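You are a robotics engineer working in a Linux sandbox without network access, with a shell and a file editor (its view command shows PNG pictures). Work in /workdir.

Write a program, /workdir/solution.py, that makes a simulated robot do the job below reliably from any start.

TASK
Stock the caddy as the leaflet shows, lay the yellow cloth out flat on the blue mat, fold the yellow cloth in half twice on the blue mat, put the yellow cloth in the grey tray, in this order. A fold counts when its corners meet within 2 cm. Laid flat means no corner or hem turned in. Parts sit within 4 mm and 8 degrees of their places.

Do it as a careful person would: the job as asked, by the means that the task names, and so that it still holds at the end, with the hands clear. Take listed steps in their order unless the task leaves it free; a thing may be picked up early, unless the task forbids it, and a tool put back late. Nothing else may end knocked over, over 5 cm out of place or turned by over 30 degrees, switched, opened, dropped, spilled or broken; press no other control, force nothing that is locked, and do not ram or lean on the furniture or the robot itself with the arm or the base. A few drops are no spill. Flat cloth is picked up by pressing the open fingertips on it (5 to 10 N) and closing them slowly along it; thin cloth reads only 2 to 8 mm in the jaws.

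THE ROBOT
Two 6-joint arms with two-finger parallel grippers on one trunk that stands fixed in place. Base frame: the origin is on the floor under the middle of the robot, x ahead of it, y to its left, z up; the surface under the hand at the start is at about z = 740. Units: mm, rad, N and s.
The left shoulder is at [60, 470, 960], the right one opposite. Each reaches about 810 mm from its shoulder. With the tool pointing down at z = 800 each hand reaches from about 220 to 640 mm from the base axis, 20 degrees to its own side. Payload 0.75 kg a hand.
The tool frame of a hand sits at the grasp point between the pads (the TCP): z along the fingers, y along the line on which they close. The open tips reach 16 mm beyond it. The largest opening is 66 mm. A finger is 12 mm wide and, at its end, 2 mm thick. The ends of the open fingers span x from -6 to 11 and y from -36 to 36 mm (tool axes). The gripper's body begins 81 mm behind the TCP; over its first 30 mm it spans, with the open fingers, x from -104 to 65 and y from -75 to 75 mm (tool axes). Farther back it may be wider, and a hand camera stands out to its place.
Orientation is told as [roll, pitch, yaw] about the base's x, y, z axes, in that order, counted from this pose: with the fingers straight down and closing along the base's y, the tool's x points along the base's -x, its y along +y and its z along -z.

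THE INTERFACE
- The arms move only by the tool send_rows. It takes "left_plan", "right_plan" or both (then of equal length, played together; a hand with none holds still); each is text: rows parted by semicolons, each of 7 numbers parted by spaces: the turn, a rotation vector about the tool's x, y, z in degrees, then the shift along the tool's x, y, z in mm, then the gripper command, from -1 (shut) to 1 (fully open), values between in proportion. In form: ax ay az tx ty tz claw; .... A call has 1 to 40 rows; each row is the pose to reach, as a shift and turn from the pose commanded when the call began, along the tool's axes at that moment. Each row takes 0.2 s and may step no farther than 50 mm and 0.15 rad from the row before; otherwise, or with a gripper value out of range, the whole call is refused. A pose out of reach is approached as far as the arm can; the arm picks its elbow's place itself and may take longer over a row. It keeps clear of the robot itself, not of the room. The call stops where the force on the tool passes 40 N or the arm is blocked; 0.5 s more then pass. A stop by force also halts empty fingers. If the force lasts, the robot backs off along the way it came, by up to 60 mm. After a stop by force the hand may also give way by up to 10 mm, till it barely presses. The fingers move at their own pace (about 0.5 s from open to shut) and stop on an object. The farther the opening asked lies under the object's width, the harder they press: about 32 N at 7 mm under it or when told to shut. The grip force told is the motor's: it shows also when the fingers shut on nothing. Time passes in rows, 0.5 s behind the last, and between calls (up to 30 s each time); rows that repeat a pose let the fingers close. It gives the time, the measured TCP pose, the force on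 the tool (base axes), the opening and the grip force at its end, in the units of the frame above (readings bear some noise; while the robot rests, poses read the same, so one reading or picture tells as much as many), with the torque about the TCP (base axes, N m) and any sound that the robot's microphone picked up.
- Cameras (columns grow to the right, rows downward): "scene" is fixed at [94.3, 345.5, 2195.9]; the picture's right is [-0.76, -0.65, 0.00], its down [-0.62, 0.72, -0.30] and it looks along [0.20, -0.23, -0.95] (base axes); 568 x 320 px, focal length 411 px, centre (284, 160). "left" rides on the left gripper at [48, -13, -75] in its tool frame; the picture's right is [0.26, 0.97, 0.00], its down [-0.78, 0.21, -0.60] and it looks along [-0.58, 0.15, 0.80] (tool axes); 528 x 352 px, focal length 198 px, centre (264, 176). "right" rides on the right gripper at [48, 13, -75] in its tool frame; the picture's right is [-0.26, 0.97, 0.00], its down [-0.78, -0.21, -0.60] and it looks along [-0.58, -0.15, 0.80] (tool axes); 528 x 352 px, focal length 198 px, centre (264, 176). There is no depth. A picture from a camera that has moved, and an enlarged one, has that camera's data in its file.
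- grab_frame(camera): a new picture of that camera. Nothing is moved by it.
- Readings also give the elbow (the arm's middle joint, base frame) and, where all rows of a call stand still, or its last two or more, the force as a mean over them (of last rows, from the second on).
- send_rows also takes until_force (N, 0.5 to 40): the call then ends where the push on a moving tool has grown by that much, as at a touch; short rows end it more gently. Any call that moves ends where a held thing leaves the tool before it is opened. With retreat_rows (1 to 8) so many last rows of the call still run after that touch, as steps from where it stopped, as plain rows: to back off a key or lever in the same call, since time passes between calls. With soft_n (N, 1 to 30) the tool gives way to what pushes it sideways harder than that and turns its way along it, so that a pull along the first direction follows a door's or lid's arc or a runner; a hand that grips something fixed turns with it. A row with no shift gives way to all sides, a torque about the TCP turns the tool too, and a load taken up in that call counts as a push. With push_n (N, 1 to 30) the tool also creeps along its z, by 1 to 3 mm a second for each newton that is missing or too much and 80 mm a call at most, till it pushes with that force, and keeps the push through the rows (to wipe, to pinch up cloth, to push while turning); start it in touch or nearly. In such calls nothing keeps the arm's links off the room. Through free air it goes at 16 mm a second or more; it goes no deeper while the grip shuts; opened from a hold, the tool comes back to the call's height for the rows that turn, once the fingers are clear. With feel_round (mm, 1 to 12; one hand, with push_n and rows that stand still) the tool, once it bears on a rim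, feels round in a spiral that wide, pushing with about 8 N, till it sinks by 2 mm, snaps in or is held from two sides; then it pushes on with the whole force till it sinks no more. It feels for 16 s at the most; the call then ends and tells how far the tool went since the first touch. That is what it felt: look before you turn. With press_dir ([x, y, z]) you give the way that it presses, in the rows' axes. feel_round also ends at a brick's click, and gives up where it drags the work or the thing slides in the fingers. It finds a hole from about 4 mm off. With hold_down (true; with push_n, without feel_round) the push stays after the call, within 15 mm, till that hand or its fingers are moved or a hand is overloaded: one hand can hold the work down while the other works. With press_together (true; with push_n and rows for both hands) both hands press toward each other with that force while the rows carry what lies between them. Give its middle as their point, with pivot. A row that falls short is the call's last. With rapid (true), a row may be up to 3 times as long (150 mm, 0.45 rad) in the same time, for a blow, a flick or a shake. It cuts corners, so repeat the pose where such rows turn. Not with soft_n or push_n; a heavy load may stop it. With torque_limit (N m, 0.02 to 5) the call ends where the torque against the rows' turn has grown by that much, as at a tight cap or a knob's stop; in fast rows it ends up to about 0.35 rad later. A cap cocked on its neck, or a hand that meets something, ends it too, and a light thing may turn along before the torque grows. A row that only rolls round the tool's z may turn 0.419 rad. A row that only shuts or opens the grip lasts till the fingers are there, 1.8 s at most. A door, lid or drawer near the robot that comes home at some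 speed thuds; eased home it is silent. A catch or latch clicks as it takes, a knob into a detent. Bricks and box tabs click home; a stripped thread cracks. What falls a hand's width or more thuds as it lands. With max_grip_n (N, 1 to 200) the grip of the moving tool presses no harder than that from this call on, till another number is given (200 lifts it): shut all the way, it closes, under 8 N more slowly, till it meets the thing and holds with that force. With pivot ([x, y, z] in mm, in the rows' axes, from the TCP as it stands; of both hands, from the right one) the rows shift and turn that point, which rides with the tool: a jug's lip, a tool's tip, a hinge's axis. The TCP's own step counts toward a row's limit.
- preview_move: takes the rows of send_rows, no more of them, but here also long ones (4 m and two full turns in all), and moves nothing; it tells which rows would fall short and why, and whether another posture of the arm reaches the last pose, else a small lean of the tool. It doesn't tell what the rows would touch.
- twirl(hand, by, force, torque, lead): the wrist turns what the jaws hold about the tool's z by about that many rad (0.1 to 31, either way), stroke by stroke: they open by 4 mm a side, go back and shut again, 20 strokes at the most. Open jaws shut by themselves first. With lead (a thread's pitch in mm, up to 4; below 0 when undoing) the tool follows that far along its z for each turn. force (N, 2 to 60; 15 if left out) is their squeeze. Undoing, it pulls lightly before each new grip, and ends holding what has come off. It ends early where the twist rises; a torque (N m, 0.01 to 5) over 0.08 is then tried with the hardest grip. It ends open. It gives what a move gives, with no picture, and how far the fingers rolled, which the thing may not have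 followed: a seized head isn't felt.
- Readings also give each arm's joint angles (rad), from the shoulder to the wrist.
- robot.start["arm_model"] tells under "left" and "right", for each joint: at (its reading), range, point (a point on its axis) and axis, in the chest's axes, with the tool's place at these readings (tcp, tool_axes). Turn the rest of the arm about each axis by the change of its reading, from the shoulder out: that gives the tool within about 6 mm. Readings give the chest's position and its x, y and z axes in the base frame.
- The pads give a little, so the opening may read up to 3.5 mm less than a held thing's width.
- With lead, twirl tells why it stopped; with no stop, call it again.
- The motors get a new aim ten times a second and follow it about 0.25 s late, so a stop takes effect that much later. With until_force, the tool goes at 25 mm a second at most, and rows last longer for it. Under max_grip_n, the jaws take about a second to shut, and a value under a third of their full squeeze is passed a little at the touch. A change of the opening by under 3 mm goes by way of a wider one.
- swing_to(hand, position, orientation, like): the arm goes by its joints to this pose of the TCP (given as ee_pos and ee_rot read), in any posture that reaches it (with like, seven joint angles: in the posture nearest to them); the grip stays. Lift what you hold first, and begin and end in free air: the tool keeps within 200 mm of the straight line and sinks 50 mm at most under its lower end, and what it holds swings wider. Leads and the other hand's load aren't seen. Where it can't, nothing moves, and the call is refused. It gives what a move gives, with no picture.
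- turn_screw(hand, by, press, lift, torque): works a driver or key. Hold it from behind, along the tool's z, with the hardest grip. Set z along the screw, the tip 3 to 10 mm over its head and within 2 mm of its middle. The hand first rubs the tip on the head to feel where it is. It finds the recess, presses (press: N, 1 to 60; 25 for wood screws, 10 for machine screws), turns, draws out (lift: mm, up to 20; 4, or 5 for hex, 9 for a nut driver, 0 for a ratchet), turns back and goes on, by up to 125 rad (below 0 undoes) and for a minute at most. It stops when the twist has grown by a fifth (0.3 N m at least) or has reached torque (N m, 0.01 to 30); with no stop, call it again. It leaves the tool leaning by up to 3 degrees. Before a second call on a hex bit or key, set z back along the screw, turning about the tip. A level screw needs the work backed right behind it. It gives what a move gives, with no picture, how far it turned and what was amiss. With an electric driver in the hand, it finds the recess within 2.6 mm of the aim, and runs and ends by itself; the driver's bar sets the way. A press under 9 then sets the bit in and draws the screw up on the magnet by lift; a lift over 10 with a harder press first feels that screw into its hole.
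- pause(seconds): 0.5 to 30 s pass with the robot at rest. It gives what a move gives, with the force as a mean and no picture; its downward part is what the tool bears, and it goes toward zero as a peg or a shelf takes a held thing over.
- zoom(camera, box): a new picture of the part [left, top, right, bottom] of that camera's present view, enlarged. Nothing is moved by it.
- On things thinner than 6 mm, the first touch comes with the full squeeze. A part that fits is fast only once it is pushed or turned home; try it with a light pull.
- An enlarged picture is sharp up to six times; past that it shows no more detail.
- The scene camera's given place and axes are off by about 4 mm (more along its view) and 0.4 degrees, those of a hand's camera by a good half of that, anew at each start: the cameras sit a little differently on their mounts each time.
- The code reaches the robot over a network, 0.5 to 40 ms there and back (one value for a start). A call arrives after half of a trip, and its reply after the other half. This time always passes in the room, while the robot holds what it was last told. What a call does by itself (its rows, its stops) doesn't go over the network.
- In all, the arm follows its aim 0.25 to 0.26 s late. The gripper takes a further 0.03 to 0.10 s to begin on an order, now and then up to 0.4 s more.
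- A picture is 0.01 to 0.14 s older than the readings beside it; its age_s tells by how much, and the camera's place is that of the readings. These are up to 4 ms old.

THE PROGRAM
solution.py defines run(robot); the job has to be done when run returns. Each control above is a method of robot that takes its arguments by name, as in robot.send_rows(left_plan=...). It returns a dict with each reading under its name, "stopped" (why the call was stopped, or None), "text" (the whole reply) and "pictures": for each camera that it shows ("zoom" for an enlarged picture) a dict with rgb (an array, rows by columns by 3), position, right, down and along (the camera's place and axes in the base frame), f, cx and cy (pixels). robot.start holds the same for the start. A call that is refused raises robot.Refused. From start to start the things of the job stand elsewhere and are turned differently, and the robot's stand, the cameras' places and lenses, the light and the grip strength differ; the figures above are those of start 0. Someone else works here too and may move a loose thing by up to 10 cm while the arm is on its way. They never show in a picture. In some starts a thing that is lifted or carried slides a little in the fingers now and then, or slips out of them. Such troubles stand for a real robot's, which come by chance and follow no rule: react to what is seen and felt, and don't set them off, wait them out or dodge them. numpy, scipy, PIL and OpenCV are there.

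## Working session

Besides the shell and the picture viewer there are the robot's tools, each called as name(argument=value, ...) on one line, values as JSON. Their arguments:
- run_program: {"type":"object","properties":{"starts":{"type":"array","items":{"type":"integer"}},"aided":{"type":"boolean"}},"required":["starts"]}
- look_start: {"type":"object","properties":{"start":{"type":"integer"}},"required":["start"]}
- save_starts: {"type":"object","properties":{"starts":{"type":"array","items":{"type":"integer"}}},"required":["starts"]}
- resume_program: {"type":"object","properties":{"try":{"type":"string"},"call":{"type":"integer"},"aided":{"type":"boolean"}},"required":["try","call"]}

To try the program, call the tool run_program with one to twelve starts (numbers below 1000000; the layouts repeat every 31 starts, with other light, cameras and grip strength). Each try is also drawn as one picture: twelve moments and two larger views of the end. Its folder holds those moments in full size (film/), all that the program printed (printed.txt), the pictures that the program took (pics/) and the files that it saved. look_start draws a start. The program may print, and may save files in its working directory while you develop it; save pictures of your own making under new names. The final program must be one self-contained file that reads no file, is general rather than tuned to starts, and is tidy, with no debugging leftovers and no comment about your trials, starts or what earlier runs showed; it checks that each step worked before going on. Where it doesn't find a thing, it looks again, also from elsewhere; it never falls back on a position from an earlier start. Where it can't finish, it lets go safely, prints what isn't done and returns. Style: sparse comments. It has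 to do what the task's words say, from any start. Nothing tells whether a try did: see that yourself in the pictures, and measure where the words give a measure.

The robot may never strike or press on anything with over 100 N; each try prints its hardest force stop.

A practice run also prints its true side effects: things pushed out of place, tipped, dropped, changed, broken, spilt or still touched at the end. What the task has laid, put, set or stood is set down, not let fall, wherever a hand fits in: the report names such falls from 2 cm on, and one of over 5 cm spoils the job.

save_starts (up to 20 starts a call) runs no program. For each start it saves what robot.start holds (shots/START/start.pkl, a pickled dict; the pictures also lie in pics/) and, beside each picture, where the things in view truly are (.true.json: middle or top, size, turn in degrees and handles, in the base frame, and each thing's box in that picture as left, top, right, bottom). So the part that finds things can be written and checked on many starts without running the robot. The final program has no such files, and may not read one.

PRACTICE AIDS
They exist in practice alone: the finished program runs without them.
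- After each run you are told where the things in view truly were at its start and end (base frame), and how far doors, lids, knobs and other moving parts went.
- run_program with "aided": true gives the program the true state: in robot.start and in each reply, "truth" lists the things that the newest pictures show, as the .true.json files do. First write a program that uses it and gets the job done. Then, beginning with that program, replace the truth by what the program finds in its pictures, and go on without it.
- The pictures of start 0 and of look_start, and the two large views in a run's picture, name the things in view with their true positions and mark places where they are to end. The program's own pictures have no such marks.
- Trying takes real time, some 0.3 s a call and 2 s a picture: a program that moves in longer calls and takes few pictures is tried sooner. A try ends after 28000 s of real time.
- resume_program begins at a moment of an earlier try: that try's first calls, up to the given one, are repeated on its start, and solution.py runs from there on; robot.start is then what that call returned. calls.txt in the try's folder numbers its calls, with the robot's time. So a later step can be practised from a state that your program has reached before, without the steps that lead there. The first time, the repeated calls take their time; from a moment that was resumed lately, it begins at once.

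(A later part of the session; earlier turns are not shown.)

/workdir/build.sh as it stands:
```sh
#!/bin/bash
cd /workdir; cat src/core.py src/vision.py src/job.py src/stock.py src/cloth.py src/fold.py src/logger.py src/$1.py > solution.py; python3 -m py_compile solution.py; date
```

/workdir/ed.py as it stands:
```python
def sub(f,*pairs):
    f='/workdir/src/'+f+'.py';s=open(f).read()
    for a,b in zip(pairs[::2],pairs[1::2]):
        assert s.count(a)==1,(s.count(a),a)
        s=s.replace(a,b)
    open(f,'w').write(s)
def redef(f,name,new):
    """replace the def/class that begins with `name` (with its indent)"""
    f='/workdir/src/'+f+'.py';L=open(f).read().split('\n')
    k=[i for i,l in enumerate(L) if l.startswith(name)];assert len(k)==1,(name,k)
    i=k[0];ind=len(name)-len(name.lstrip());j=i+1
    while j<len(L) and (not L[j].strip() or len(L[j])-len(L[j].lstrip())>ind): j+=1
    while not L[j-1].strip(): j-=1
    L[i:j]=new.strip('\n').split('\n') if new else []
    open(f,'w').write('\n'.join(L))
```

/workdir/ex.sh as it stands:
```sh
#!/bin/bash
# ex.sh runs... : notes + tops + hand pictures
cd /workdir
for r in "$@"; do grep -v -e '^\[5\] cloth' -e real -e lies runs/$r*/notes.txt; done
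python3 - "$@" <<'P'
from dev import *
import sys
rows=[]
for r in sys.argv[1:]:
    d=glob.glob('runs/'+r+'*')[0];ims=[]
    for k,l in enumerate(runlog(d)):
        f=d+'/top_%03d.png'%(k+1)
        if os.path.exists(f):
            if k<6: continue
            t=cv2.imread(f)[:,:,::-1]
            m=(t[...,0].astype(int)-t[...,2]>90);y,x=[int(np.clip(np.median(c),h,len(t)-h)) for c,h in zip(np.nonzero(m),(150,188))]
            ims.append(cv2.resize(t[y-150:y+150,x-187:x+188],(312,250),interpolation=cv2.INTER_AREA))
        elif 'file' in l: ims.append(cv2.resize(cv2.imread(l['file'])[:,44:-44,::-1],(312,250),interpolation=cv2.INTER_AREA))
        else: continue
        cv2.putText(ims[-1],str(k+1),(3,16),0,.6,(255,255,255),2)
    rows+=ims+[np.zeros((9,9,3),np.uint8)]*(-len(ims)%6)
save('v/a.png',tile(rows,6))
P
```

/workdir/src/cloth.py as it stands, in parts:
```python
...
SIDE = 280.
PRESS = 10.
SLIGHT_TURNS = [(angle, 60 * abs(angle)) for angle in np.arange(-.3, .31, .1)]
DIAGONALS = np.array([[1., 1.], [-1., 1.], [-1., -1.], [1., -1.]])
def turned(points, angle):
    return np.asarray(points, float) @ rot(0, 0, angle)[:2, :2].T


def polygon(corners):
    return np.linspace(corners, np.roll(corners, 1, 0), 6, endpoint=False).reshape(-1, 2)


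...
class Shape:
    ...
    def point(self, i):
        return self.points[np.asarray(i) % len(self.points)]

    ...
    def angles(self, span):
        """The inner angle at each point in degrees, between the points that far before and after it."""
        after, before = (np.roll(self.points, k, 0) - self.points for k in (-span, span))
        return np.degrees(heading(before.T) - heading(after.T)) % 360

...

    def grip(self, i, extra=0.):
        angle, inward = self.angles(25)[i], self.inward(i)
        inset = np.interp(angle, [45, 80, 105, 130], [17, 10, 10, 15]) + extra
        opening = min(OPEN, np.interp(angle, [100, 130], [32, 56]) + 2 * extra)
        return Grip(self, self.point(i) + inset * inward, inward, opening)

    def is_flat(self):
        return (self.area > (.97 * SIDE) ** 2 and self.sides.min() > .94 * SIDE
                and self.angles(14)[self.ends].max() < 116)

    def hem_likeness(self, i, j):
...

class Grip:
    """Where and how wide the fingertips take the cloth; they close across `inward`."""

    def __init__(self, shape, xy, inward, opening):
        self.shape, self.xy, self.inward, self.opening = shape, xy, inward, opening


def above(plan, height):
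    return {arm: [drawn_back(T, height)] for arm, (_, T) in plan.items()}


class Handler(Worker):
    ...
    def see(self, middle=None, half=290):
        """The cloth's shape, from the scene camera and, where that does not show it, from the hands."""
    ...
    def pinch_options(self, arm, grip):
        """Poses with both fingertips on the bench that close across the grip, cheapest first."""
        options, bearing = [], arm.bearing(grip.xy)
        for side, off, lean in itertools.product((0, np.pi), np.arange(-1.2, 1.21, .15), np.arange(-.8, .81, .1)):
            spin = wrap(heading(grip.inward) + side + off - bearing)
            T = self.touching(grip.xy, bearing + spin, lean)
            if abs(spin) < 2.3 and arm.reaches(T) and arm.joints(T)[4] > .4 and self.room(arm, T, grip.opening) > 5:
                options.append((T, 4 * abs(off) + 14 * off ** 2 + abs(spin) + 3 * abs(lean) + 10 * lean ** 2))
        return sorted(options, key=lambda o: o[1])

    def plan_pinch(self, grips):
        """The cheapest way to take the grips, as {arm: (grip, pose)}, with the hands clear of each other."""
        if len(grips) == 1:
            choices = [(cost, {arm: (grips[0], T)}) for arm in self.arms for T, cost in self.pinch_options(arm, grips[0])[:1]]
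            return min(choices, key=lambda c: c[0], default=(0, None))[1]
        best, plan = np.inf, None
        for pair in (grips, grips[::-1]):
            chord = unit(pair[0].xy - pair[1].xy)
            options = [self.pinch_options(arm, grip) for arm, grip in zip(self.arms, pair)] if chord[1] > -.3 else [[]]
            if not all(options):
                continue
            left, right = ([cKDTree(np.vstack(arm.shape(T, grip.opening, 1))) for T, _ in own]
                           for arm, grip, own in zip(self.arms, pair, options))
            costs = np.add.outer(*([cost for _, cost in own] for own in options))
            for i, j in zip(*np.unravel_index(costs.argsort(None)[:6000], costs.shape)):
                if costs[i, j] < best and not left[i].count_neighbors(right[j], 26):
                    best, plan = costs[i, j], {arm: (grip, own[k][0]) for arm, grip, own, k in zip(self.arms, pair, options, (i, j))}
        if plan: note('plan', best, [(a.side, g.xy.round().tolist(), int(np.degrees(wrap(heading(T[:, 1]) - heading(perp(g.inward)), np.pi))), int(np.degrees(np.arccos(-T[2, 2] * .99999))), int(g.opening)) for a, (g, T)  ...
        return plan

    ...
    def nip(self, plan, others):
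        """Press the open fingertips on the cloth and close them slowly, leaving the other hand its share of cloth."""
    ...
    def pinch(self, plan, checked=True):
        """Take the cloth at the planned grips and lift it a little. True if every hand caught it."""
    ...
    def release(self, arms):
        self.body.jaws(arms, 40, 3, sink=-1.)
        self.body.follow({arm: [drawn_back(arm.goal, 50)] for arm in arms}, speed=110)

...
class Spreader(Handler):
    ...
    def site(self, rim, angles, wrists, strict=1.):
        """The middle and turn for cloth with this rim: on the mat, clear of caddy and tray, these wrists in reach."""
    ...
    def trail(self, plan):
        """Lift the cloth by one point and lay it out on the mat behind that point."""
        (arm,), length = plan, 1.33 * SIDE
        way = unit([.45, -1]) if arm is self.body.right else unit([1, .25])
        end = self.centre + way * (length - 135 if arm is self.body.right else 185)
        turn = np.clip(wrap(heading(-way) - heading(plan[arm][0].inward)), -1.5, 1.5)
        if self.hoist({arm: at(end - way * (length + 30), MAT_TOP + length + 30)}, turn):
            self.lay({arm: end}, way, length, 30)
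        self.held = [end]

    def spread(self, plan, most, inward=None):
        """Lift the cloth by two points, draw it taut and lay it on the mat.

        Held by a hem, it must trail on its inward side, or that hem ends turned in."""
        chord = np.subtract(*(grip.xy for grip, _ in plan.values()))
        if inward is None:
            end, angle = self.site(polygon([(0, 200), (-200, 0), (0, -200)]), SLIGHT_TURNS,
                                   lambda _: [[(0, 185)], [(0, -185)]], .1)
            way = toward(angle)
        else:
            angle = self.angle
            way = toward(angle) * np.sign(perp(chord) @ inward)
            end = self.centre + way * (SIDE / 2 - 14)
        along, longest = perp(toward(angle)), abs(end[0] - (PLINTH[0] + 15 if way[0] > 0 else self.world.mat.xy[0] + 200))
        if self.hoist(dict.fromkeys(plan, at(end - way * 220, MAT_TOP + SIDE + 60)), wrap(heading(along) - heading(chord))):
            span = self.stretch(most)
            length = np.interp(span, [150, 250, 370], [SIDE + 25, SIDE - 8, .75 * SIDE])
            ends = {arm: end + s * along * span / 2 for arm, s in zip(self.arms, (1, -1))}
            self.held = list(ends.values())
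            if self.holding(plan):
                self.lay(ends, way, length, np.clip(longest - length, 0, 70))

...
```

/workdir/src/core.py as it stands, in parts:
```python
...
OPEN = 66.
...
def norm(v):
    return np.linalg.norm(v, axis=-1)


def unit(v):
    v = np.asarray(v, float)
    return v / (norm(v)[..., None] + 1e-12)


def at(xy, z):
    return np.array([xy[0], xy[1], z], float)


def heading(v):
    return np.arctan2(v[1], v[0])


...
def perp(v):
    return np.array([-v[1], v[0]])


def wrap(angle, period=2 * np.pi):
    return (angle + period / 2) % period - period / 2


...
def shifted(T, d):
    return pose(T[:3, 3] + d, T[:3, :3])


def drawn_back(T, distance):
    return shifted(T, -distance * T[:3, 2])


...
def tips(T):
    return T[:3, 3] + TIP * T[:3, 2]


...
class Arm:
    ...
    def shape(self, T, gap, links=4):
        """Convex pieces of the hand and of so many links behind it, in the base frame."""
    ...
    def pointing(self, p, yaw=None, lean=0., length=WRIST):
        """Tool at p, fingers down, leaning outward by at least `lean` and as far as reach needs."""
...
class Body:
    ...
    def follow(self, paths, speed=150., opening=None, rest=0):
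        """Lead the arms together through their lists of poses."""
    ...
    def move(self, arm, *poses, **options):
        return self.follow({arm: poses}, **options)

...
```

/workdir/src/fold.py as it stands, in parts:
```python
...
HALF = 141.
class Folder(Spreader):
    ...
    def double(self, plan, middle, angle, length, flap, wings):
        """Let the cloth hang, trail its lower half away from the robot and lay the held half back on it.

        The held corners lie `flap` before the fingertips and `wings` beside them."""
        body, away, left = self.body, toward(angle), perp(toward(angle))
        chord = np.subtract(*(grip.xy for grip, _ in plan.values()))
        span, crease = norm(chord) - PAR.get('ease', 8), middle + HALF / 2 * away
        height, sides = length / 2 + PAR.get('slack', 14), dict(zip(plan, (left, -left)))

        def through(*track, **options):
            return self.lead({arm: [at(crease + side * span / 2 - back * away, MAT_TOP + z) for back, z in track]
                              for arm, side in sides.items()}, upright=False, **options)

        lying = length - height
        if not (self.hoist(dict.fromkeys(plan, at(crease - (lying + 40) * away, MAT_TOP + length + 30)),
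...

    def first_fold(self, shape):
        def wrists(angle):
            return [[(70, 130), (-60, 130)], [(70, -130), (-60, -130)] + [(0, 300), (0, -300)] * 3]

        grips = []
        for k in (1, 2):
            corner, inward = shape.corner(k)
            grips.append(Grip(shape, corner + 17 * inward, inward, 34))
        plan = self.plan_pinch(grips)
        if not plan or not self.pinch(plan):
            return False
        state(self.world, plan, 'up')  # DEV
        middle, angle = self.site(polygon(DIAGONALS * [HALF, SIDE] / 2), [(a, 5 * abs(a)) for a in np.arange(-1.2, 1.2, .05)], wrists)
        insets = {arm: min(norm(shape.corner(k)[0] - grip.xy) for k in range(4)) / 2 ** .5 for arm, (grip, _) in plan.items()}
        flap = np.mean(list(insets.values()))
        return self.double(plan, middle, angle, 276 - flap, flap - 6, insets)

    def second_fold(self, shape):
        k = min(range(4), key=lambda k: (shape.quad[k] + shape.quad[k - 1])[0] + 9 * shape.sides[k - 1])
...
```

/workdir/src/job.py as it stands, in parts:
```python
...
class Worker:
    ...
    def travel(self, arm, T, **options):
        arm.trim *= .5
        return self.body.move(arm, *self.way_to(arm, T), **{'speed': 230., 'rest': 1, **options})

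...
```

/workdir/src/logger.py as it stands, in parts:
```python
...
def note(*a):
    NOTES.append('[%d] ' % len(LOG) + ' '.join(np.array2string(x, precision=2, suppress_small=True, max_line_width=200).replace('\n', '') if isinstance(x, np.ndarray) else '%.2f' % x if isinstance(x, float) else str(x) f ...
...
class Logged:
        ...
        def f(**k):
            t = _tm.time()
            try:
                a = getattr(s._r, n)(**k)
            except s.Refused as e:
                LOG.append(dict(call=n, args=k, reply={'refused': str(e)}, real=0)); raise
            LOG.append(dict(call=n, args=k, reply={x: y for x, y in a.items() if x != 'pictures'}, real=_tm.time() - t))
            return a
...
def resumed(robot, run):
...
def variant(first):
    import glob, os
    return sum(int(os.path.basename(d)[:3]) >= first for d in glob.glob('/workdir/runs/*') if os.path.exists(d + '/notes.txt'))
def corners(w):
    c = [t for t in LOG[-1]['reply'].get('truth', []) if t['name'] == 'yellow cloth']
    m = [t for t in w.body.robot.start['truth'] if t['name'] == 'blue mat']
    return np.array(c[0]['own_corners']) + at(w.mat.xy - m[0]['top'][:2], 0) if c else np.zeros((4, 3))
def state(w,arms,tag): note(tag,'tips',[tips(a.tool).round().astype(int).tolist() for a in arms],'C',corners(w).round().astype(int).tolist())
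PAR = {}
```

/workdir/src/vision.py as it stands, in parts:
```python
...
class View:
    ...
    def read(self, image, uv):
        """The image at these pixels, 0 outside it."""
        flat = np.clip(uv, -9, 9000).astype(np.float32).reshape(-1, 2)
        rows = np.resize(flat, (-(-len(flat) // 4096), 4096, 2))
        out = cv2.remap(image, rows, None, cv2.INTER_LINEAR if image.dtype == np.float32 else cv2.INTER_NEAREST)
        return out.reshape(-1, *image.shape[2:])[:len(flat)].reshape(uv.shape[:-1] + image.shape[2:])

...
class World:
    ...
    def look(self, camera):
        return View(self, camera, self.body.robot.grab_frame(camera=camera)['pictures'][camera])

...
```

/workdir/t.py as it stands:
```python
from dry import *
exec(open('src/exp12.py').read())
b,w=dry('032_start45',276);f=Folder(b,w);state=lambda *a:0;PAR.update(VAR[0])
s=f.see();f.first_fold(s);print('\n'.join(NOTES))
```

View /workdir/v/a.png

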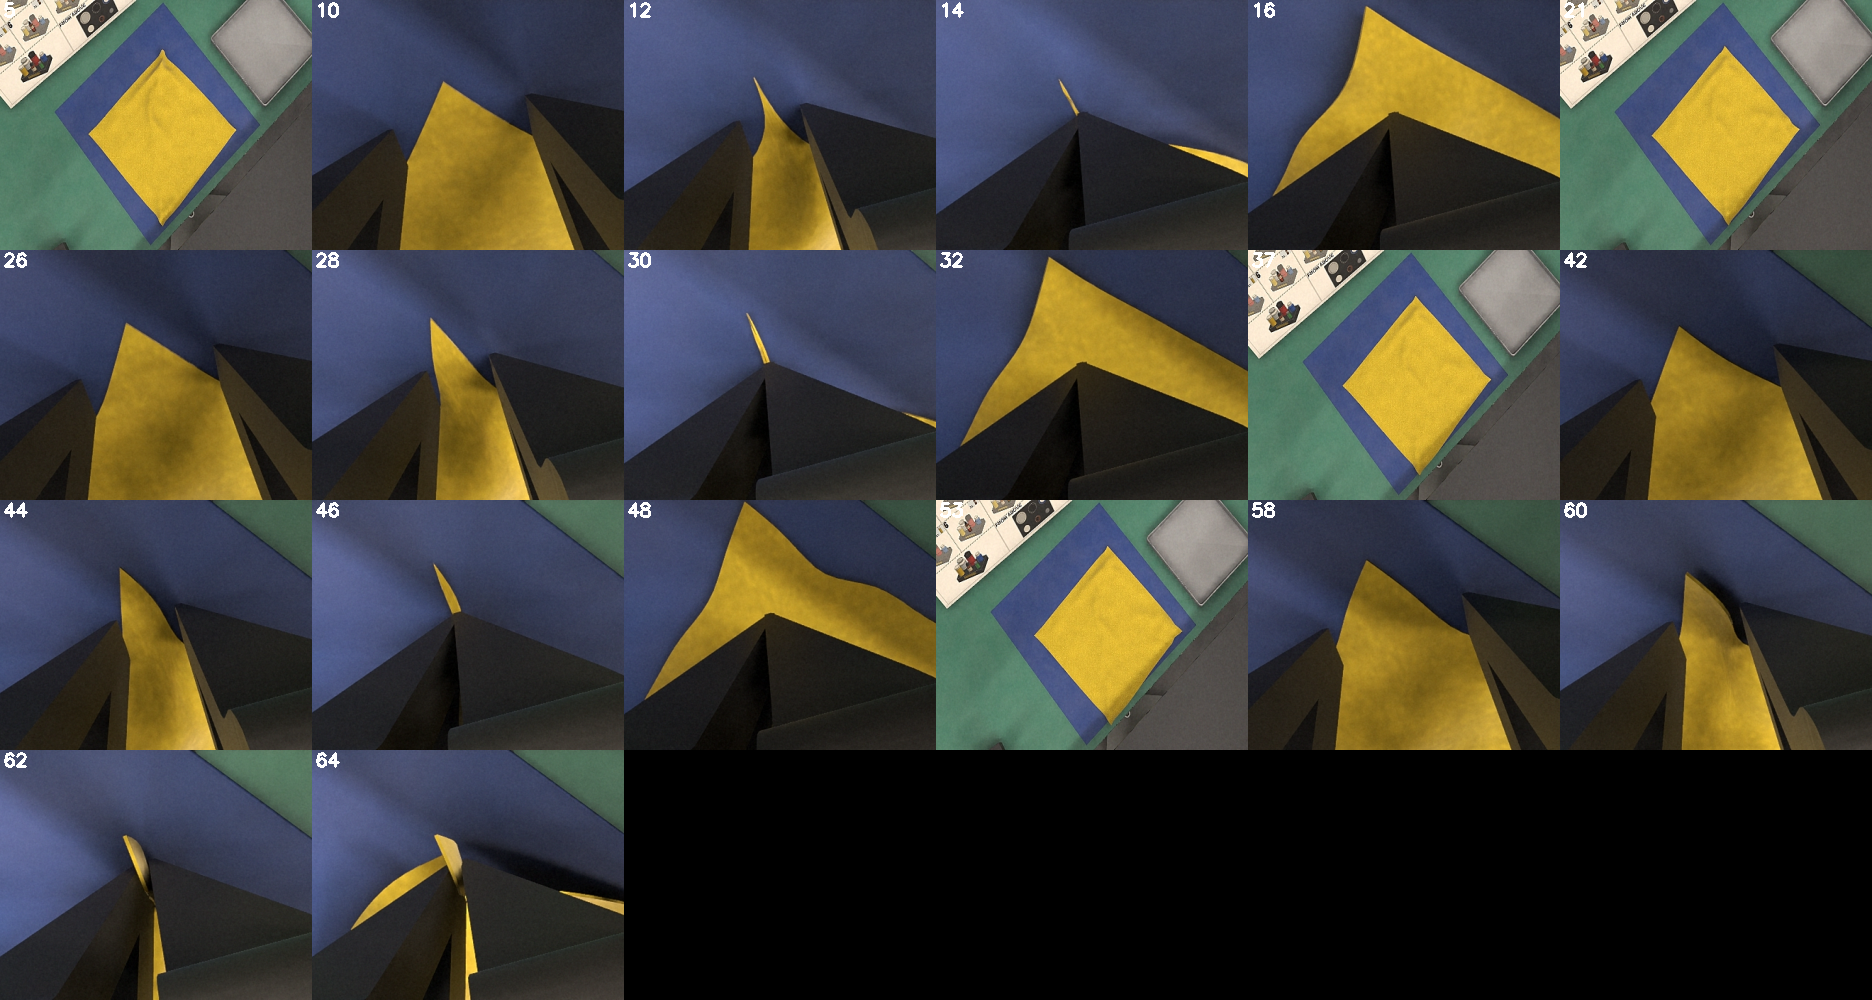

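```bash
cd /workdir
python3 - <<'P'
from ed import *
redef('cloth','class Grip','''
class Grip:
    """Where and how wide the fingertips take the cloth; they close across one of `ways`, give or take `slack`."""

    def __init__(self, shape, xy, ways, opening, slack=.45):
        self.shape, self.xy, self.ways, self.opening, self.slack = shape, xy, ways, opening, slack
''')
redef('cloth','    def grip(self','''
    def grip(self, i, extra=0.):
        """Squeezed along its diagonal, cloth shears instead of rising, so a square corner is taken along a hem."""
        angle, inward = self.angles(25)[i], self.inward(i)
        xy = self.point(i) + (np.interp(angle, [45, 80, 105, 130], [17, 13, 13, 15]) + extra) * inward
        opening = min(OPEN, np.interp(angle, [100, 130], [30, 56]) + 2 * extra)
        if 70 < angle < 115:
            return Grip(self, xy, [turned(inward, a) for a in (-.8, .8)], opening)
        return Grip(self, xy, [inward], opening, 1.2)
''')
sub('cloth','''        for side, off, lean in itertools.product((0, np.pi), np.arange(-1.2, 1.21, .15), np.arange(-.8, .81, .1)):
            spin = wrap(heading(grip.inward) + side + off - bearing)''','''        offs, leans = np.arange(-grip.slack, grip.slack + .01, .15), np.arange(-.8, .81, .1)
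        for way, side, off, lean in itertools.product(grip.ways, (0, np.pi), offs, leans):
            spin = wrap(heading(way) + side + off - bearing)''','heading(perp(g.inward))','heading(perp(g.ways[0]))','heading(plan[arm][0].inward)','heading(sum(plan[arm][0].ways))')
redef('fold','    def first_fold','''
    def first_fold(self, shape):
        def wrists(angle):
            end = -np.sign(angle)
            return [[(70, 130 * s), (-60, 130 * s), (-120 * s * end, 125 * end), (-120 * s * end, 125 * end)] for s in (1, -1)]

        grips, deep, wing = [], PAR.get('deep1', 14), PAR.get('wing1', 10)
        for k, s in ((1, 1), (2, -1)):
            corner, inward = shape.corner(k)
            along, across = turned(inward, s * np.pi / 4), turned(inward, -s * np.pi / 4)
            grips.append(Grip(shape, corner + deep * along + wing * across, [along if PAR.get('t1') else across], PAR.get('o1', 24)))
        plan = self.plan_pinch(grips)
        if not plan or not self.pinch(plan):
            return False
        state(self.world, plan, 'up')  # DEV
        middle, angle = self.site(polygon(DIAGONALS * [HALF, SIDE] / 2), [(a, 5 * abs(a)) for a in np.arange(-1.6, 1.61, .1)], wrists)
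        return self.double(plan, middle, angle, 278 - deep - (0 if PAR.get('t1') else 8), PAR.get('flap1', deep), dict.fromkeys(plan, wing + (10 if PAR.get('t1') else 0)))
''')
sub('fold',"chord = np.subtract(*(grip.xy for grip, _ in plan.values()))","chord = np.subtract(*(tips(arm.goal)[:2] for arm in plan))","PAR.get('ease', 8)","PAR.get('ease', 0)")
P
cat > src/exp12.py <<'P'
def rep(w,tag):
    C=corners(w);D=norm(C[:,None]-C)[np.triu_indices(4,1)];note('=====',tag,np.sort(D).round())
VAR=[dict(),dict(t1=1,deep1=10,wing1=14,flap1=6)]
@logged
def run(robot):
    PAR.update(VAR[variant(38)]);note(PAR)
    b,w,alt=resumed(robot,'032_start45');f=Folder(b,w)
    s=f.see()
    for _ in range(3):
        if s.area>220**2: f.first_fold(s);s=f.see();rep(w,'fold1')
P
./build.sh exp12; python3 t.py | grep -v -e press -e unm
```

```text
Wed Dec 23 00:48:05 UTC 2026
[0] site 2.64 [385.02  -9.67] 0.00
[0] plan 6.05 [('left', [253.0, 91.0], 17, 17, 24), ('right', [274.0, -165.0], 0, 11, 24)]
[0] nipped [2, 2] [[-1.0, -3.0, -16.0], [-6.0, -5.0, -11.0]]
[0] site 64.63 [343.02 -63.67] -0.20
[0] steer room [34, 43] apart 29.78 short [0, 0] end [[4, -5, -2], [1, 0, 0]]
[0] steer room [60, 60] apart 33.02 short [0, 0] end [[0, -8, -6], [0, 0, 0]]
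[0] steer room [60, 60] apart 52.32 short [0, 0] end [[0, 0, 0], [0, 0, 0]]
[0] seen [None, None] guess [[ 301.   82.] [ 247. -181.]]
[0] steer room [60, 27] apart 51.74 short [0, 0] end [[0, 0, 0], [0, 0, 1]]
[0] aim [333.94  65.19] [ 284.48 -178.82]
[0] seen [None, None] guess [[ 301.   82.] [ 247. -181.]]
[0] steer room [45, 23] apart 47.91 short [0, 0] end [[0, 0, 0], [0, 0, 10]]
[0] aim [312.38  69.56] [ 262.92 -174.44]
```

```bash
cd /workdir && python3 - <<'P'
from ed import *
sub('fold',"[(a, 5 * abs(a)) for a in np.arange(-1.6, 1.61, .1)]","[(1.5, 0)]")
P
./build.sh exp12; python3 t.py | grep -v -e press -e unm
```

```text
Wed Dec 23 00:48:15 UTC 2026
[0] site 2.64 [385.02  -9.67] 0.00
[0] plan 6.05 [('left', [253.0, 91.0], 17, 17, 24), ('right', [274.0, -165.0], 0, 11, 24)]
[0] nipped [2, 2] [[-1.0, -3.0, -16.0], [-6.0, -5.0, -11.0]]
[0] site 67.01 [391.02 -33.67] 1.50
[0] steer room [31, 46] apart 35.00 short [0, 0] end [[0, -3, 30], [0, -9, -24]]
[0] steer room [60, 60] apart inf short [0, 0] end [[0, 0, 0], [0, 6, -10]]
[0] steer room [60, 60] apart inf short [0, 0] end [[0, 0, 0], [0, -2, 0]]
[0] seen [None, None] guess [[ 252.  -94.] [ 520. -114.]]
[0] steer room [52, 60] apart 56.73 short [0, 0] end [[0, 0, 0], [-1, -4, 0]]
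[0] aim [264.41 -59.27] [512.76 -76.89]
[0] seen [None, None] guess [[ 252.  -94.] [ 520. -114.]]
[0] steer room [51, 60] apart 54.97 short [0, 0] end [[0, 0, 0], [-4, 0, 0]]
[0] aim [262.85 -81.22] [511.2  -98.83]
```

resume_program(try="032_start45", call=276, aided=true)

```text
start 45: the program ran to its end; ended at 472 s after 38 calls; force stops 0; side effects: none; picture: runs/038_start45/film.png
truly, at the start (base frame, mm): cleaning caddy middle [335.0, 417.0, 757.0], turned 80.0 degrees; alcohol dispenser middle [383.0, 232.0, 789.0], turned -150.0 degrees; flux remover can middle [557.0, 330.0, 802.0], turned -53.0 degrees; lacquer bottle middle [452.0, 410.0, 786.0], turned -99.0 degrees; swab tube middle [566.0, 34.0, 794.0], turned 178.0 degrees; flux bottle middle [463.0, 266.0, 790.0], turned -80.0 degrees; solder tube middle [603.0, 207.0, 780.0], turned -58.0 degrees; yellow cloth middle [613.0, -384.0, 758.0], its own corners [[575.0, -414.0, 741.0], [633.0, -459.0, 743.0], [700.0, -308.0, 741.0], [555.0, -353.0, 746.0]], 27% lying open; blue mat top [425.0, -40.0, 742.0], turned -90.0 degrees; clean tray top [358.0, -375.0, 744.0], turned -90.0 degrees; grey tray middle [358.0, -375.0, 750.0], turned -90.0 degrees
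truly, at the end (base frame, mm): cleaning caddy middle [335.0, 417.0, 757.0], turned 80.0 degrees; alcohol dispenser middle [299.0, 361.0, 794.0], turned -137.0 degrees; flux remover can middle [310.0, 429.0, 807.0], turned -107.0 degrees; lacquer bottle middle [318.0, 486.0, 791.0], turned 169.0 degrees; swab tube middle [360.0, 351.0, 797.0], turned 64.0 degrees; flux bottle middle [371.0, 417.0, 795.0], turned -62.0 degrees; solder tube middle [382.0, 476.0, 785.0], turned -45.0 degrees; yellow cloth middle [378.0, -40.0, 746.0], its own corners [[229.0, -77.0, 748.0], [491.0, -117.0, 759.0], [510.0, -133.0, 743.0], [229.0, -74.0, 744.0]], 48% lying open; blue mat top [425.0, -40.0, 742.0], turned -90.0 degrees; clean tray top [358.0, -375.0, 744.0], turned -90.0 degrees; grey tray middle [358.0, -375.0, 750.0], turned -90.0 degrees
```

resume_program(try="032_start45", call=276, aided=true)

```text
start 45: the program ran to its end; ended at 463 s after 41 calls; force stops 0; side effects: none; picture: runs/039_start45/film.png
truly, at the start (base frame, mm): cleaning caddy middle [335.0, 417.0, 757.0], turned 80.0 degrees; alcohol dispenser middle [383.0, 232.0, 789.0], turned -150.0 degrees; flux remover can middle [557.0, 330.0, 802.0], turned -53.0 degrees; lacquer bottle middle [452.0, 410.0, 786.0], turned -99.0 degrees; swab tube middle [566.0, 34.0, 794.0], turned 178.0 degrees; flux bottle middle [463.0, 266.0, 790.0], turned -80.0 degrees; solder tube middle [603.0, 207.0, 780.0], turned -58.0 degrees; yellow cloth middle [613.0, -384.0, 758.0], its own corners [[575.0, -414.0, 741.0], [633.0, -459.0, 743.0], [700.0, -308.0, 741.0], [555.0, -353.0, 746.0]], 27% lying open; blue mat top [425.0, -40.0, 742.0], turned -90.0 degrees; clean tray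 top [358.0, -375.0, 744.0], turned -90.0 degrees; grey tray middle [358.0, -375.0, 750.0], turned -90.0 degrees
truly, at the end (base frame, mm): cleaning caddy middle [335.0, 417.0, 757.0], turned 80.0 degrees; alcohol dispenser middle [299.0, 361.0, 794.0], turned -137.0 degrees; flux remover can middle [310.0, 429.0, 807.0], turned -107.0 degrees; lacquer bottle middle [318.0, 486.0, 791.0], turned 169.0 degrees; swab tube middle [360.0, 351.0, 797.0], turned 64.0 degrees; flux bottle middle [371.0, 417.0, 795.0], turned -62.0 degrees; yellow cloth middle [370.0, -29.0, 744.0], its own corners [[230.0, 111.0, 744.0], [228.0, -151.0, 748.0], [510.0, -171.0, 752.0], [507.0, 111.0, 743.0]], 93% lying open; blue mat top [425.0, -40.0, 742.0], turned -90.0 degrees; clean tray top [358.0, -375.0, 744.0], turned -90.0 degrees; grey tray middle [358.0, -375.0, 750.0], turned -90.0 degrees
```

```bash
cd /workdir; ./ex.sh 038 039 | grep -v -e steer -e unmoved -e site -e press -e ' aim ' | cut -c1-200
```

```text
[0] {}
[5] plan 6.05 [('left', [253.0, 91.0], 17, 17, 24), ('right', [274.0, -165.0], 0, 11, 24)]
[12] nipped [2.0, 0.0] [[4.0, -3.0, 3.0], [-0.0, 2.0, 2.0]]
[12] MISSED [2.0, 0.0]
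[17] cloth [[ 230  100  748] [ 251 -171  753] [ 528 -157  753] [ 501  123  743]] 0.95 754.00 area 276.03 [272 272 277 282]
[17] ===== fold1 [272. 273. 277. 282. 387. 394.]
[17] plan 7.55 [('left', [246.0, 86.0], 25, 17, 24), ('right', [261.0, -164.0], 0, 5, 24)]
[24] nipped [2.0, 1.2] [[2.0, -7.0, 3.0], [-1.0, -0.0, 1.0]]
[25] up tips [[245, 75, 766], [260, -162, 762]] C [[227, 94, 765], [259, -159, 773], [524, -159, 753], [491, 123, 743]]
[26] hang tips [[264, -110, 1027], [505, -129, 1025]] C [[243, -125, 1025], [498, -131, 1034], [501, -137, 754], [225, -100, 786]]
[27] apex tips [[275, 44, 883], [514, 27, 884]] C [[253, 29, 881], [506, 22, 892], [507, -131, 743], [232, -73, 745]]
[28] mid tips [[273, -20, 828], [512, -36, 823]] C [[251, -35, 826], [504, -41, 831], [509, -129, 743], [231, -73, 745]]
[30] seen [array([233., -73.]), array([ 509., -126.])] guess [[ 256.  -95.] [ 516. -113.]]
[31] z38 tips [[254, -39, 781], [492, -88, 777]] C [[233, -55, 779], [484, -91, 785], [508, -129, 743], [230, -73, 745]]
[33] seen [array([231., -73.]), array([ 508., -127.])] guess [[ 233.  -73.] [ 509. -126.]]
[34] z8 tips [[251, -62, 751], [490, -110, 752]] C [[230, -77, 749], [482, -113, 759], [508, -133, 743], [229, -81, 744]]
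[35] open tips [[253, -64, 752], [491, -111, 750]] C [[226, -80, 747], [488, -116, 759], [508, -133, 743], [226, -76, 744]]
[38] cloth [[ 225  -76  748] [ 487 -116  759] [ 506 -132  743] [ 225  -73  744]] 0.48 767.00 area 192.59 [  5 265  29 287]
[38] ===== fold1 [  5.  30. 265. 266. 287. 287.]
[0] {'t1': 1, 'deep1': 10, 'wing1': 14, 'flap1': 6}
[5] plan 2.08 [('left', [249.0, 87.0], 0, 0, 24), ('right', [270.0, -161.0], 0, 0, 24)]
[12] nipped [0.0, 2.0] [[3.0, -10.0, 4.0], [-3.0, 8.0, 1.0]]
[12] MISSED [0.0, 2.0]
[17] cloth [[ 233  104  747] [ 245 -166  752] [ 524 -169  753] [ 517  112  743]] 0.96 754.00 area 278.19 [284 271 279 282]
[17] ===== fold1 [271. 279. 282. 284. 390. 400.]
[17] plan 2.59 [('left', [248.0, 90.0], 0, 5, 24), ('right', [254.0, -155.0], 0, 0, 24)]
[24] nipped [0.0, 0.0] [[1.0, -12.0, 4.0], [3.0, 9.0, 1.0]]
[24] MISSED [0.0, 0.0]
[29] cloth [[ 226  106  745] [ 236 -157  747] [ 517 -168  753] [ 508  113  743]] 0.95 757.00 area 276.45 [282 264 281 282]
[29] ===== fold1 [264. 281. 282. 282. 384. 400.]
[29] plan 2.61 [('left', [243.0, 93.0], 0, 5, 24), ('right', [251.0, -146.0], 0, 0, 24)]
[36] nipped [2.0, 0.0] [[1.0, -11.0, 3.0], [-1.0, 6.0, 1.0]]
[36] MISSED [2.0, 0.0]
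[41] cloth [[ 226  111  744] [ 224 -150  748] [ 506 -170  752] [ 503  111  743]] 0.93 757.00 area 274.99 [277 262 282 282]
[41] ===== fold1 [262. 277. 282. 283. 383. 397.]
```

View /workdir/v/a.png

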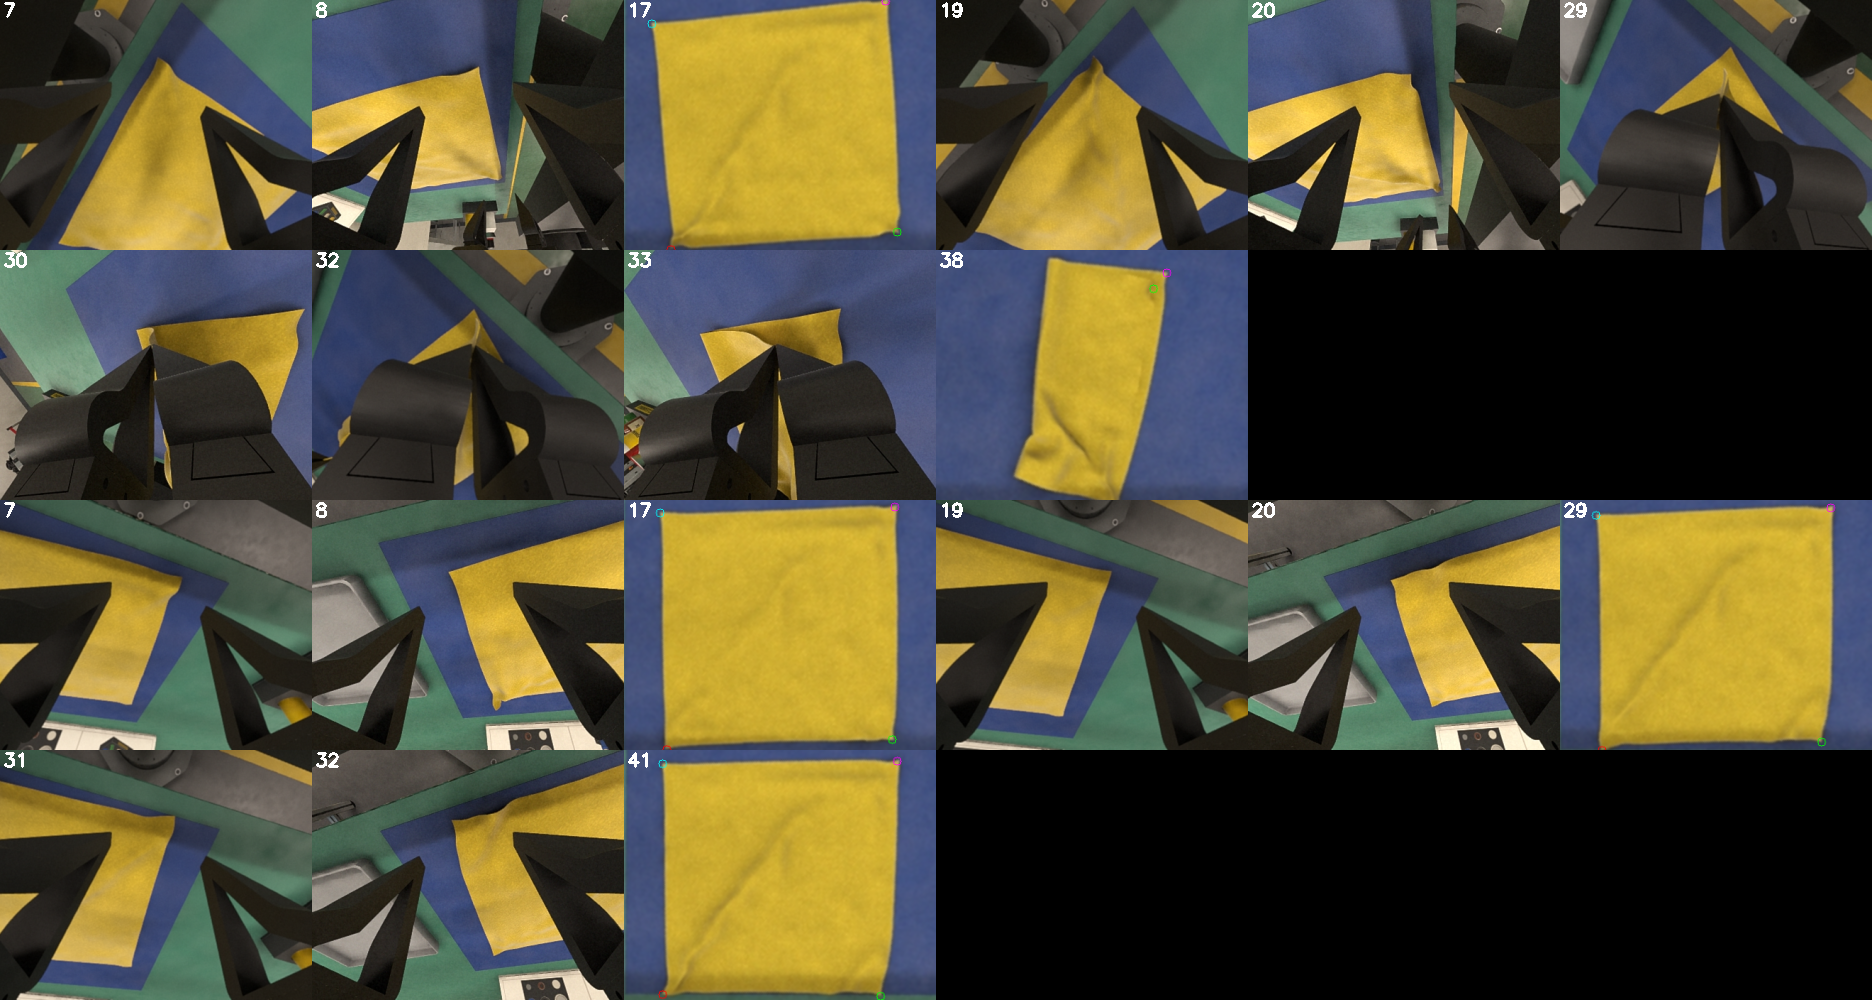

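```bash
cd /workdir && cat > src/exp13.py <<'P'
@logged
def run(robot):
    b,w,alt=resumed(robot,'032_start45');f=Folder(b,w);w.look('scene')
    n=0
    for o,F in ((30,10),(36,10),(44,10),(30,20),(30,4)):
      for a,i,j,t in ((b.right,1,2,.2),(b.right,1,0,.25),(b.left,0,3,.2),(b.left,0,1,.25)):
        n+=1;C=corners(w)[:,:2];e=unit(C[j]-C[i]);inw=perp(e)*np.sign(perp(e)@(C.mean(0)-C[i]));L0=norm(C[j]-C[i])
        g=Grip(None,C[i]+e*(40+17*(n//4))+10*inw,[inw],o,0.)
        op=f.pinch_options(a,g)
        if not op: note('none');continue
        T=op[0][0];plan={a:(g,T)};globals()['PRESS']=F
        f.travel(a,drawn_back(T,45));f.nip(plan,plan);b.follow(above(plan,20),speed=80);gap=a.gap
        b.move(a,shifted(T,at(inw*3,7)),speed=80);f.release(plan)
        if t==.25: f.travel(a,a.pointing(at(a.shoulder[:2]*[1,.6]+[260,0],900)));w.look('scene')
        C=corners(w)[:,:2];note('=====',a.side,o,F,'gap',gap,'len',int(L0),int(norm(C[j]-C[i])))
    f.see()
P
./build.sh exp13
```

```text
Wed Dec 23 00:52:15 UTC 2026
```

resume_program(try="032_start45", call=276, aided=true)

```text
start 45: the program ran to its end; ended at 818 s after 195 calls; force stops 0; side effects: clean cloth on the floor; picture: runs/040_start45/film.png
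truly, at the start (base frame, mm): cleaning caddy middle [335.0, 417.0, 757.0], turned 80.0 degrees; alcohol dispenser middle [383.0, 232.0, 789.0], turned -150.0 degrees; flux remover can middle [557.0, 330.0, 802.0], turned -53.0 degrees; lacquer bottle middle [452.0, 410.0, 786.0], turned -99.0 degrees; swab tube middle [566.0, 34.0, 794.0], turned 178.0 degrees; flux bottle middle [463.0, 266.0, 790.0], turned -80.0 degrees; solder tube middle [603.0, 207.0, 780.0], turned -58.0 degrees; yellow cloth middle [613.0, -384.0, 758.0], its own corners [[575.0, -414.0, 741.0], [633.0, -459.0, 743.0], [700.0, -308.0, 741.0], [555.0, -353.0, 746.0]], 27% lying open; blue mat top [425.0, -40.0, 742.0], turned -90.0 degrees; clean tray top [358.0, -375.0, 744.0], turned -90.0 degrees; grey tray middle [358.0, -375.0, 750.0], turned -90.0 degrees
truly, at the end (base frame, mm): cleaning caddy middle [335.0, 417.0, 757.0], turned 80.0 degrees; alcohol dispenser middle [299.0, 361.0, 794.0], turned -137.0 degrees; flux remover can middle [310.0, 429.0, 807.0], turned -107.0 degrees; lacquer bottle middle [318.0, 486.0, 791.0], turned 169.0 degrees; swab tube middle [360.0, 351.0, 797.0], turned 64.0 degrees; flux bottle middle [371.0, 417.0, 795.0], turned -62.0 degrees; solder tube middle [382.0, 476.0, 785.0], turned -45.0 degrees; yellow cloth middle [220.0, -97.0, 33.0], its own corners [[230.0, 1.0, 4.0], [216.0, -221.0, 0.0], [240.0, -236.0, 12.0], [291.0, 37.0, 1.0]], 33% lying open; blue mat top [425.0, -40.0, 742.0], turned -90.0 degrees; clean tray top [358.0, -375.0, 744.0], turned -90.0 degrees; grey tray middle [358.0, -375.0, 750.0], turned -90.0 degrees
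<run_path>.Failed: the yellow cloth was not found
```

```bash
cd /workdir; grep -e ===== -e none -e Err runs/040*/notes.txt
```

```text
[13] ===== right 30 10 gap 1.20 len 267 272
[24] ===== right 30 10 gap 2.00 len 277 270
[33] ===== left 30 10 gap 2.00 len 283 264
[44] ===== left 30 10 gap 1.60 len 274 270
[53] ===== right 36 10 gap 2.00 len 276 245
[64] ===== right 36 10 gap 2.30 len 280 239
[64] none
[75] ===== left 36 10 gap 1.60 len 239 237
[84] ===== right 44 10 gap 2.00 len 275 239
[95] ===== right 44 10 gap 2.00 len 255 243
[104] ===== left 44 10 gap 2.30 len 249 229
[115] ===== left 44 10 gap 2.00 len 255 231
[124] ===== right 30 20 gap 2.00 len 273 263
[135] ===== right 30 20 gap 2.00 len 263 254
[144] ===== left 30 20 gap 2.00 len 188 169
[156] ===== left 30 20 gap 2.00 len 267 263
[165] ===== right 30 4 gap 0.00 len 198 200
[176] ===== right 30 4 gap 1.60 len 268 222
[185] ===== left 30 4 gap 0.00 len 70 70
[185] none
```

```bash
cd /workdir
python3 - <<'P'
from ed import *
sub('cloth','PRESS = 10.','PRESS = 13.')
sub('fold',"return self.double(plan, middle, angle, 278 - deep - (0 if PAR.get('t1') else 8), PAR.get('flap1', deep), dict.fromkeys(plan, wing + (10 if PAR.get('t1') else 0)))",
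"return self.double(plan, middle, angle, PAR['len1'], PAR['flap1'], dict.fromkeys(plan, PAR['side1']))")
s=open('src/exp12.py').read()
import re
s=re.sub(r'VAR=.*','VAR=[dict(t1=1,deep1=11,wing1=20,o1=30,len1=268,flap1=11,side1=26,open=30),dict(deep1=20,wing1=11,o1=30,len1=246,flap1=22,side1=11,open=30)]',s).replace('variant(38)','variant(41)')
open('src/exp12.py','w').write(s)
P
./build.sh exp12
```

```text
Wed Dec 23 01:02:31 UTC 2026
```

resume_program(try="032_start45", call=276, aided=true)

```text
start 45: the program ran to its end; ended at 454 s after 26 calls; force stops 0; side effects: none; picture: runs/041_start45/film.png
truly, at the start (base frame, mm): cleaning caddy middle [335.0, 417.0, 757.0], turned 80.0 degrees; alcohol dispenser middle [383.0, 232.0, 789.0], turned -150.0 degrees; flux remover can middle [557.0, 330.0, 802.0], turned -53.0 degrees; lacquer bottle middle [452.0, 410.0, 786.0], turned -99.0 degrees; swab tube middle [566.0, 34.0, 794.0], turned 178.0 degrees; flux bottle middle [463.0, 266.0, 790.0], turned -80.0 degrees; solder tube middle [603.0, 207.0, 780.0], turned -58.0 degrees; yellow cloth middle [613.0, -384.0, 758.0], its own corners [[575.0, -414.0, 741.0], [633.0, -459.0, 743.0], [700.0, -308.0, 741.0], [555.0, -353.0, 746.0]], 27% lying open; blue mat top [425.0, -40.0, 742.0], turned -90.0 degrees; clean tray top [358.0, -375.0, 744.0], turned -90.0 degrees; grey tray middle [358.0, -375.0, 750.0], turned -90.0 degrees
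truly, at the end (base frame, mm): cleaning caddy middle [335.0, 417.0, 757.0], turned 80.0 degrees; alcohol dispenser middle [299.0, 361.0, 794.0], turned -137.0 degrees; flux remover can middle [310.0, 429.0, 807.0], turned -107.0 degrees; lacquer bottle middle [318.0, 486.0, 791.0], turned 169.0 degrees; swab tube middle [360.0, 351.0, 797.0], turned 64.0 degrees; flux bottle middle [371.0, 417.0, 795.0], turned -62.0 degrees; solder tube middle [382.0, 476.0, 785.0], turned -45.0 degrees; yellow cloth middle [399.0, 4.0, 747.0], its own corners [[268.0, -43.0, 749.0], [516.0, -50.0, 756.0], [534.0, -71.0, 743.0], [256.0, -45.0, 746.0]], 45% lying open; blue mat top [425.0, -40.0, 742.0], turned -90.0 degrees; clean tray top [358.0, -375.0, 744.0], turned -90.0 degrees; grey tray middle [358.0, -375.0, 750.0], turned -90.0 degrees
```

resume_program(try="032_start45", call=276, aided=true)

```text
start 45: the program ran to its end; ended at 452 s after 26 calls; force stops 0; side effects: none; picture: runs/042_start45/film.png
truly, at the start (base frame, mm): cleaning caddy middle [335.0, 417.0, 757.0], turned 80.0 degrees; alcohol dispenser middle [383.0, 232.0, 789.0], turned -150.0 degrees; flux remover can middle [557.0, 330.0, 802.0], turned -53.0 degrees; lacquer bottle middle [452.0, 410.0, 786.0], turned -99.0 degrees; swab tube middle [566.0, 34.0, 794.0], turned 178.0 degrees; flux bottle middle [463.0, 266.0, 790.0], turned -80.0 degrees; solder tube middle [603.0, 207.0, 780.0], turned -58.0 degrees; yellow cloth middle [613.0, -384.0, 758.0], its own corners [[575.0, -414.0, 741.0], [633.0, -459.0, 743.0], [700.0, -308.0, 741.0], [555.0, -353.0, 746.0]], 27% lying open; blue mat top [425.0, -40.0, 742.0], turned -90.0 degrees; clean tray top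 [358.0, -375.0, 744.0], turned -90.0 degrees; grey tray middle [358.0, -375.0, 750.0], turned -90.0 degrees
truly, at the end (base frame, mm): cleaning caddy middle [335.0, 417.0, 757.0], turned 80.0 degrees; alcohol dispenser middle [299.0, 361.0, 794.0], turned -137.0 degrees; flux remover can middle [310.0, 429.0, 807.0], turned -107.0 degrees; lacquer bottle middle [318.0, 486.0, 791.0], turned 169.0 degrees; swab tube middle [360.0, 351.0, 797.0], turned 64.0 degrees; flux bottle middle [371.0, 417.0, 795.0], turned -62.0 degrees; solder tube middle [382.0, 476.0, 785.0], turned -45.0 degrees; yellow cloth middle [411.0, -35.0, 744.0], its own corners [[266.0, -85.0, 750.0], [542.0, -99.0, 745.0], [547.0, -116.0, 743.0], [266.0, -92.0, 745.0]], 50% lying open; blue mat top [425.0, -40.0, 742.0], turned -90.0 degrees; clean tray top [358.0, -375.0, 744.0], turned -90.0 degrees; grey tray middle [358.0, -375.0, 750.0], turned -90.0 degrees
```

```bash
cd /workdir; ./ex.sh 041 042 | grep -v -e steer -e unmoved -e site -e press -e ' aim ' -e apex -e z38 | cut -c1-200
```

```text
[0] {'t1': 1, 'deep1': 11, 'wing1': 20, 'o1': 30, 'len1': 268, 'flap1': 11, 'side1': 26, 'open': 30}
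[5] plan 2.09 [('left', [250.0, 81.0], 0, 0, 30), ('right', [270.0, -155.0], 0, 0, 30)]
[12] nipped [1.6, 1.6] [[3.0, -10.0, 4.0], [-4.0, 9.0, 1.0]]
[13] up tips [[254, 64, 767], [267, -138, 764]] C [[247, 81, 759], [267, -150, 756], [525, -160, 753], [501, 122, 743]]
[14] hang tips [[286, -115, 1045], [483, -129, 1042]] C [[265, -118, 1041], [486, -129, 1027], [526, -121, 802], [248, -93, 805]]
[16] mid tips [[288, -23, 833], [493, -35, 830]] C [[267, -27, 830], [502, -32, 818], [531, -67, 743], [253, -41, 746]]
[18] seen [None, array([529., -66.])] guess [[ 259.  -95.] [ 513. -113.]]
[21] seen [array([253., -40.]), array([529., -67.])] guess [[275. -48.] [529. -66.]]
[22] z8 tips [[290, -34, 753], [495, -52, 749]] C [[270, -41, 753], [512, -51, 754], [532, -70, 743], [252, -46, 745]]
[23] open tips [[290, -34, 751], [495, -53, 753]] C [[263, -43, 747], [512, -50, 756], [530, -71, 743], [252, -45, 746]]
[26] cloth [[264 -42 749] [512 -49 756] [530 -70 743] [252 -44 746]] 0.45 778.00 area 188.20 [ 12 248  30 279]
[26] ===== fold1 [ 13.  31. 248. 260. 268. 279.]
[0] {'deep1': 20, 'wing1': 11, 'o1': 30, 'len1': 246, 'flap1': 22, 'side1': 11, 'open': 30}
[5] plan 2.51 [('left', [259.0, 91.0], 0, 11, 30), ('right', [280.0, -163.0], 0, 5, 30)]
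[12] nipped [2.3, 2.0] [[2.0, -3.0, 3.0], [-1.0, 0.0, 1.0]]
[13] up tips [[260, 91, 764], [278, -160, 764]] C [[258, 105, 762], [273, -169, 759], [526, -159, 753], [503, 123, 743]]
[14] hang tips [[266, -104, 1018], [510, -121, 1013]] C [[252, -105, 1014], [519, -126, 1005], [528, -103, 761], [250, -105, 770]]
[16] mid tips [[268, -17, 824], [519, -32, 823]] C [[254, -18, 820], [529, -37, 817], [537, -106, 743], [257, -100, 745]]
[18] seen [array([ 258., -100.]), array([ 536., -104.])] guess [[ 250.  -94.] [ 522. -114.]]
[21] seen [array([262., -99.]), array([ 541., -105.])] guess [[ 258. -100.] [ 536. -104.]]
[22] z8 tips [[277, -78, 751], [531, -82, 750]] C [[264, -80, 746], [540, -87, 743], [543, -112, 743], [265, -106, 744]]
[23] open tips [[275, -83, 755], [533, -83, 751]] C [[264, -88, 751], [541, -95, 744], [546, -114, 743], [264, -97, 746]]
[26] cloth [[ 262  -84  750] [ 538  -98  745] [ 543 -115  743] [ 262  -91  745]] 0.50 757.00 area 198.95 [  8 276  17 282]
[26] ===== fold1 [  9.  18. 276. 276. 282. 283.]
```

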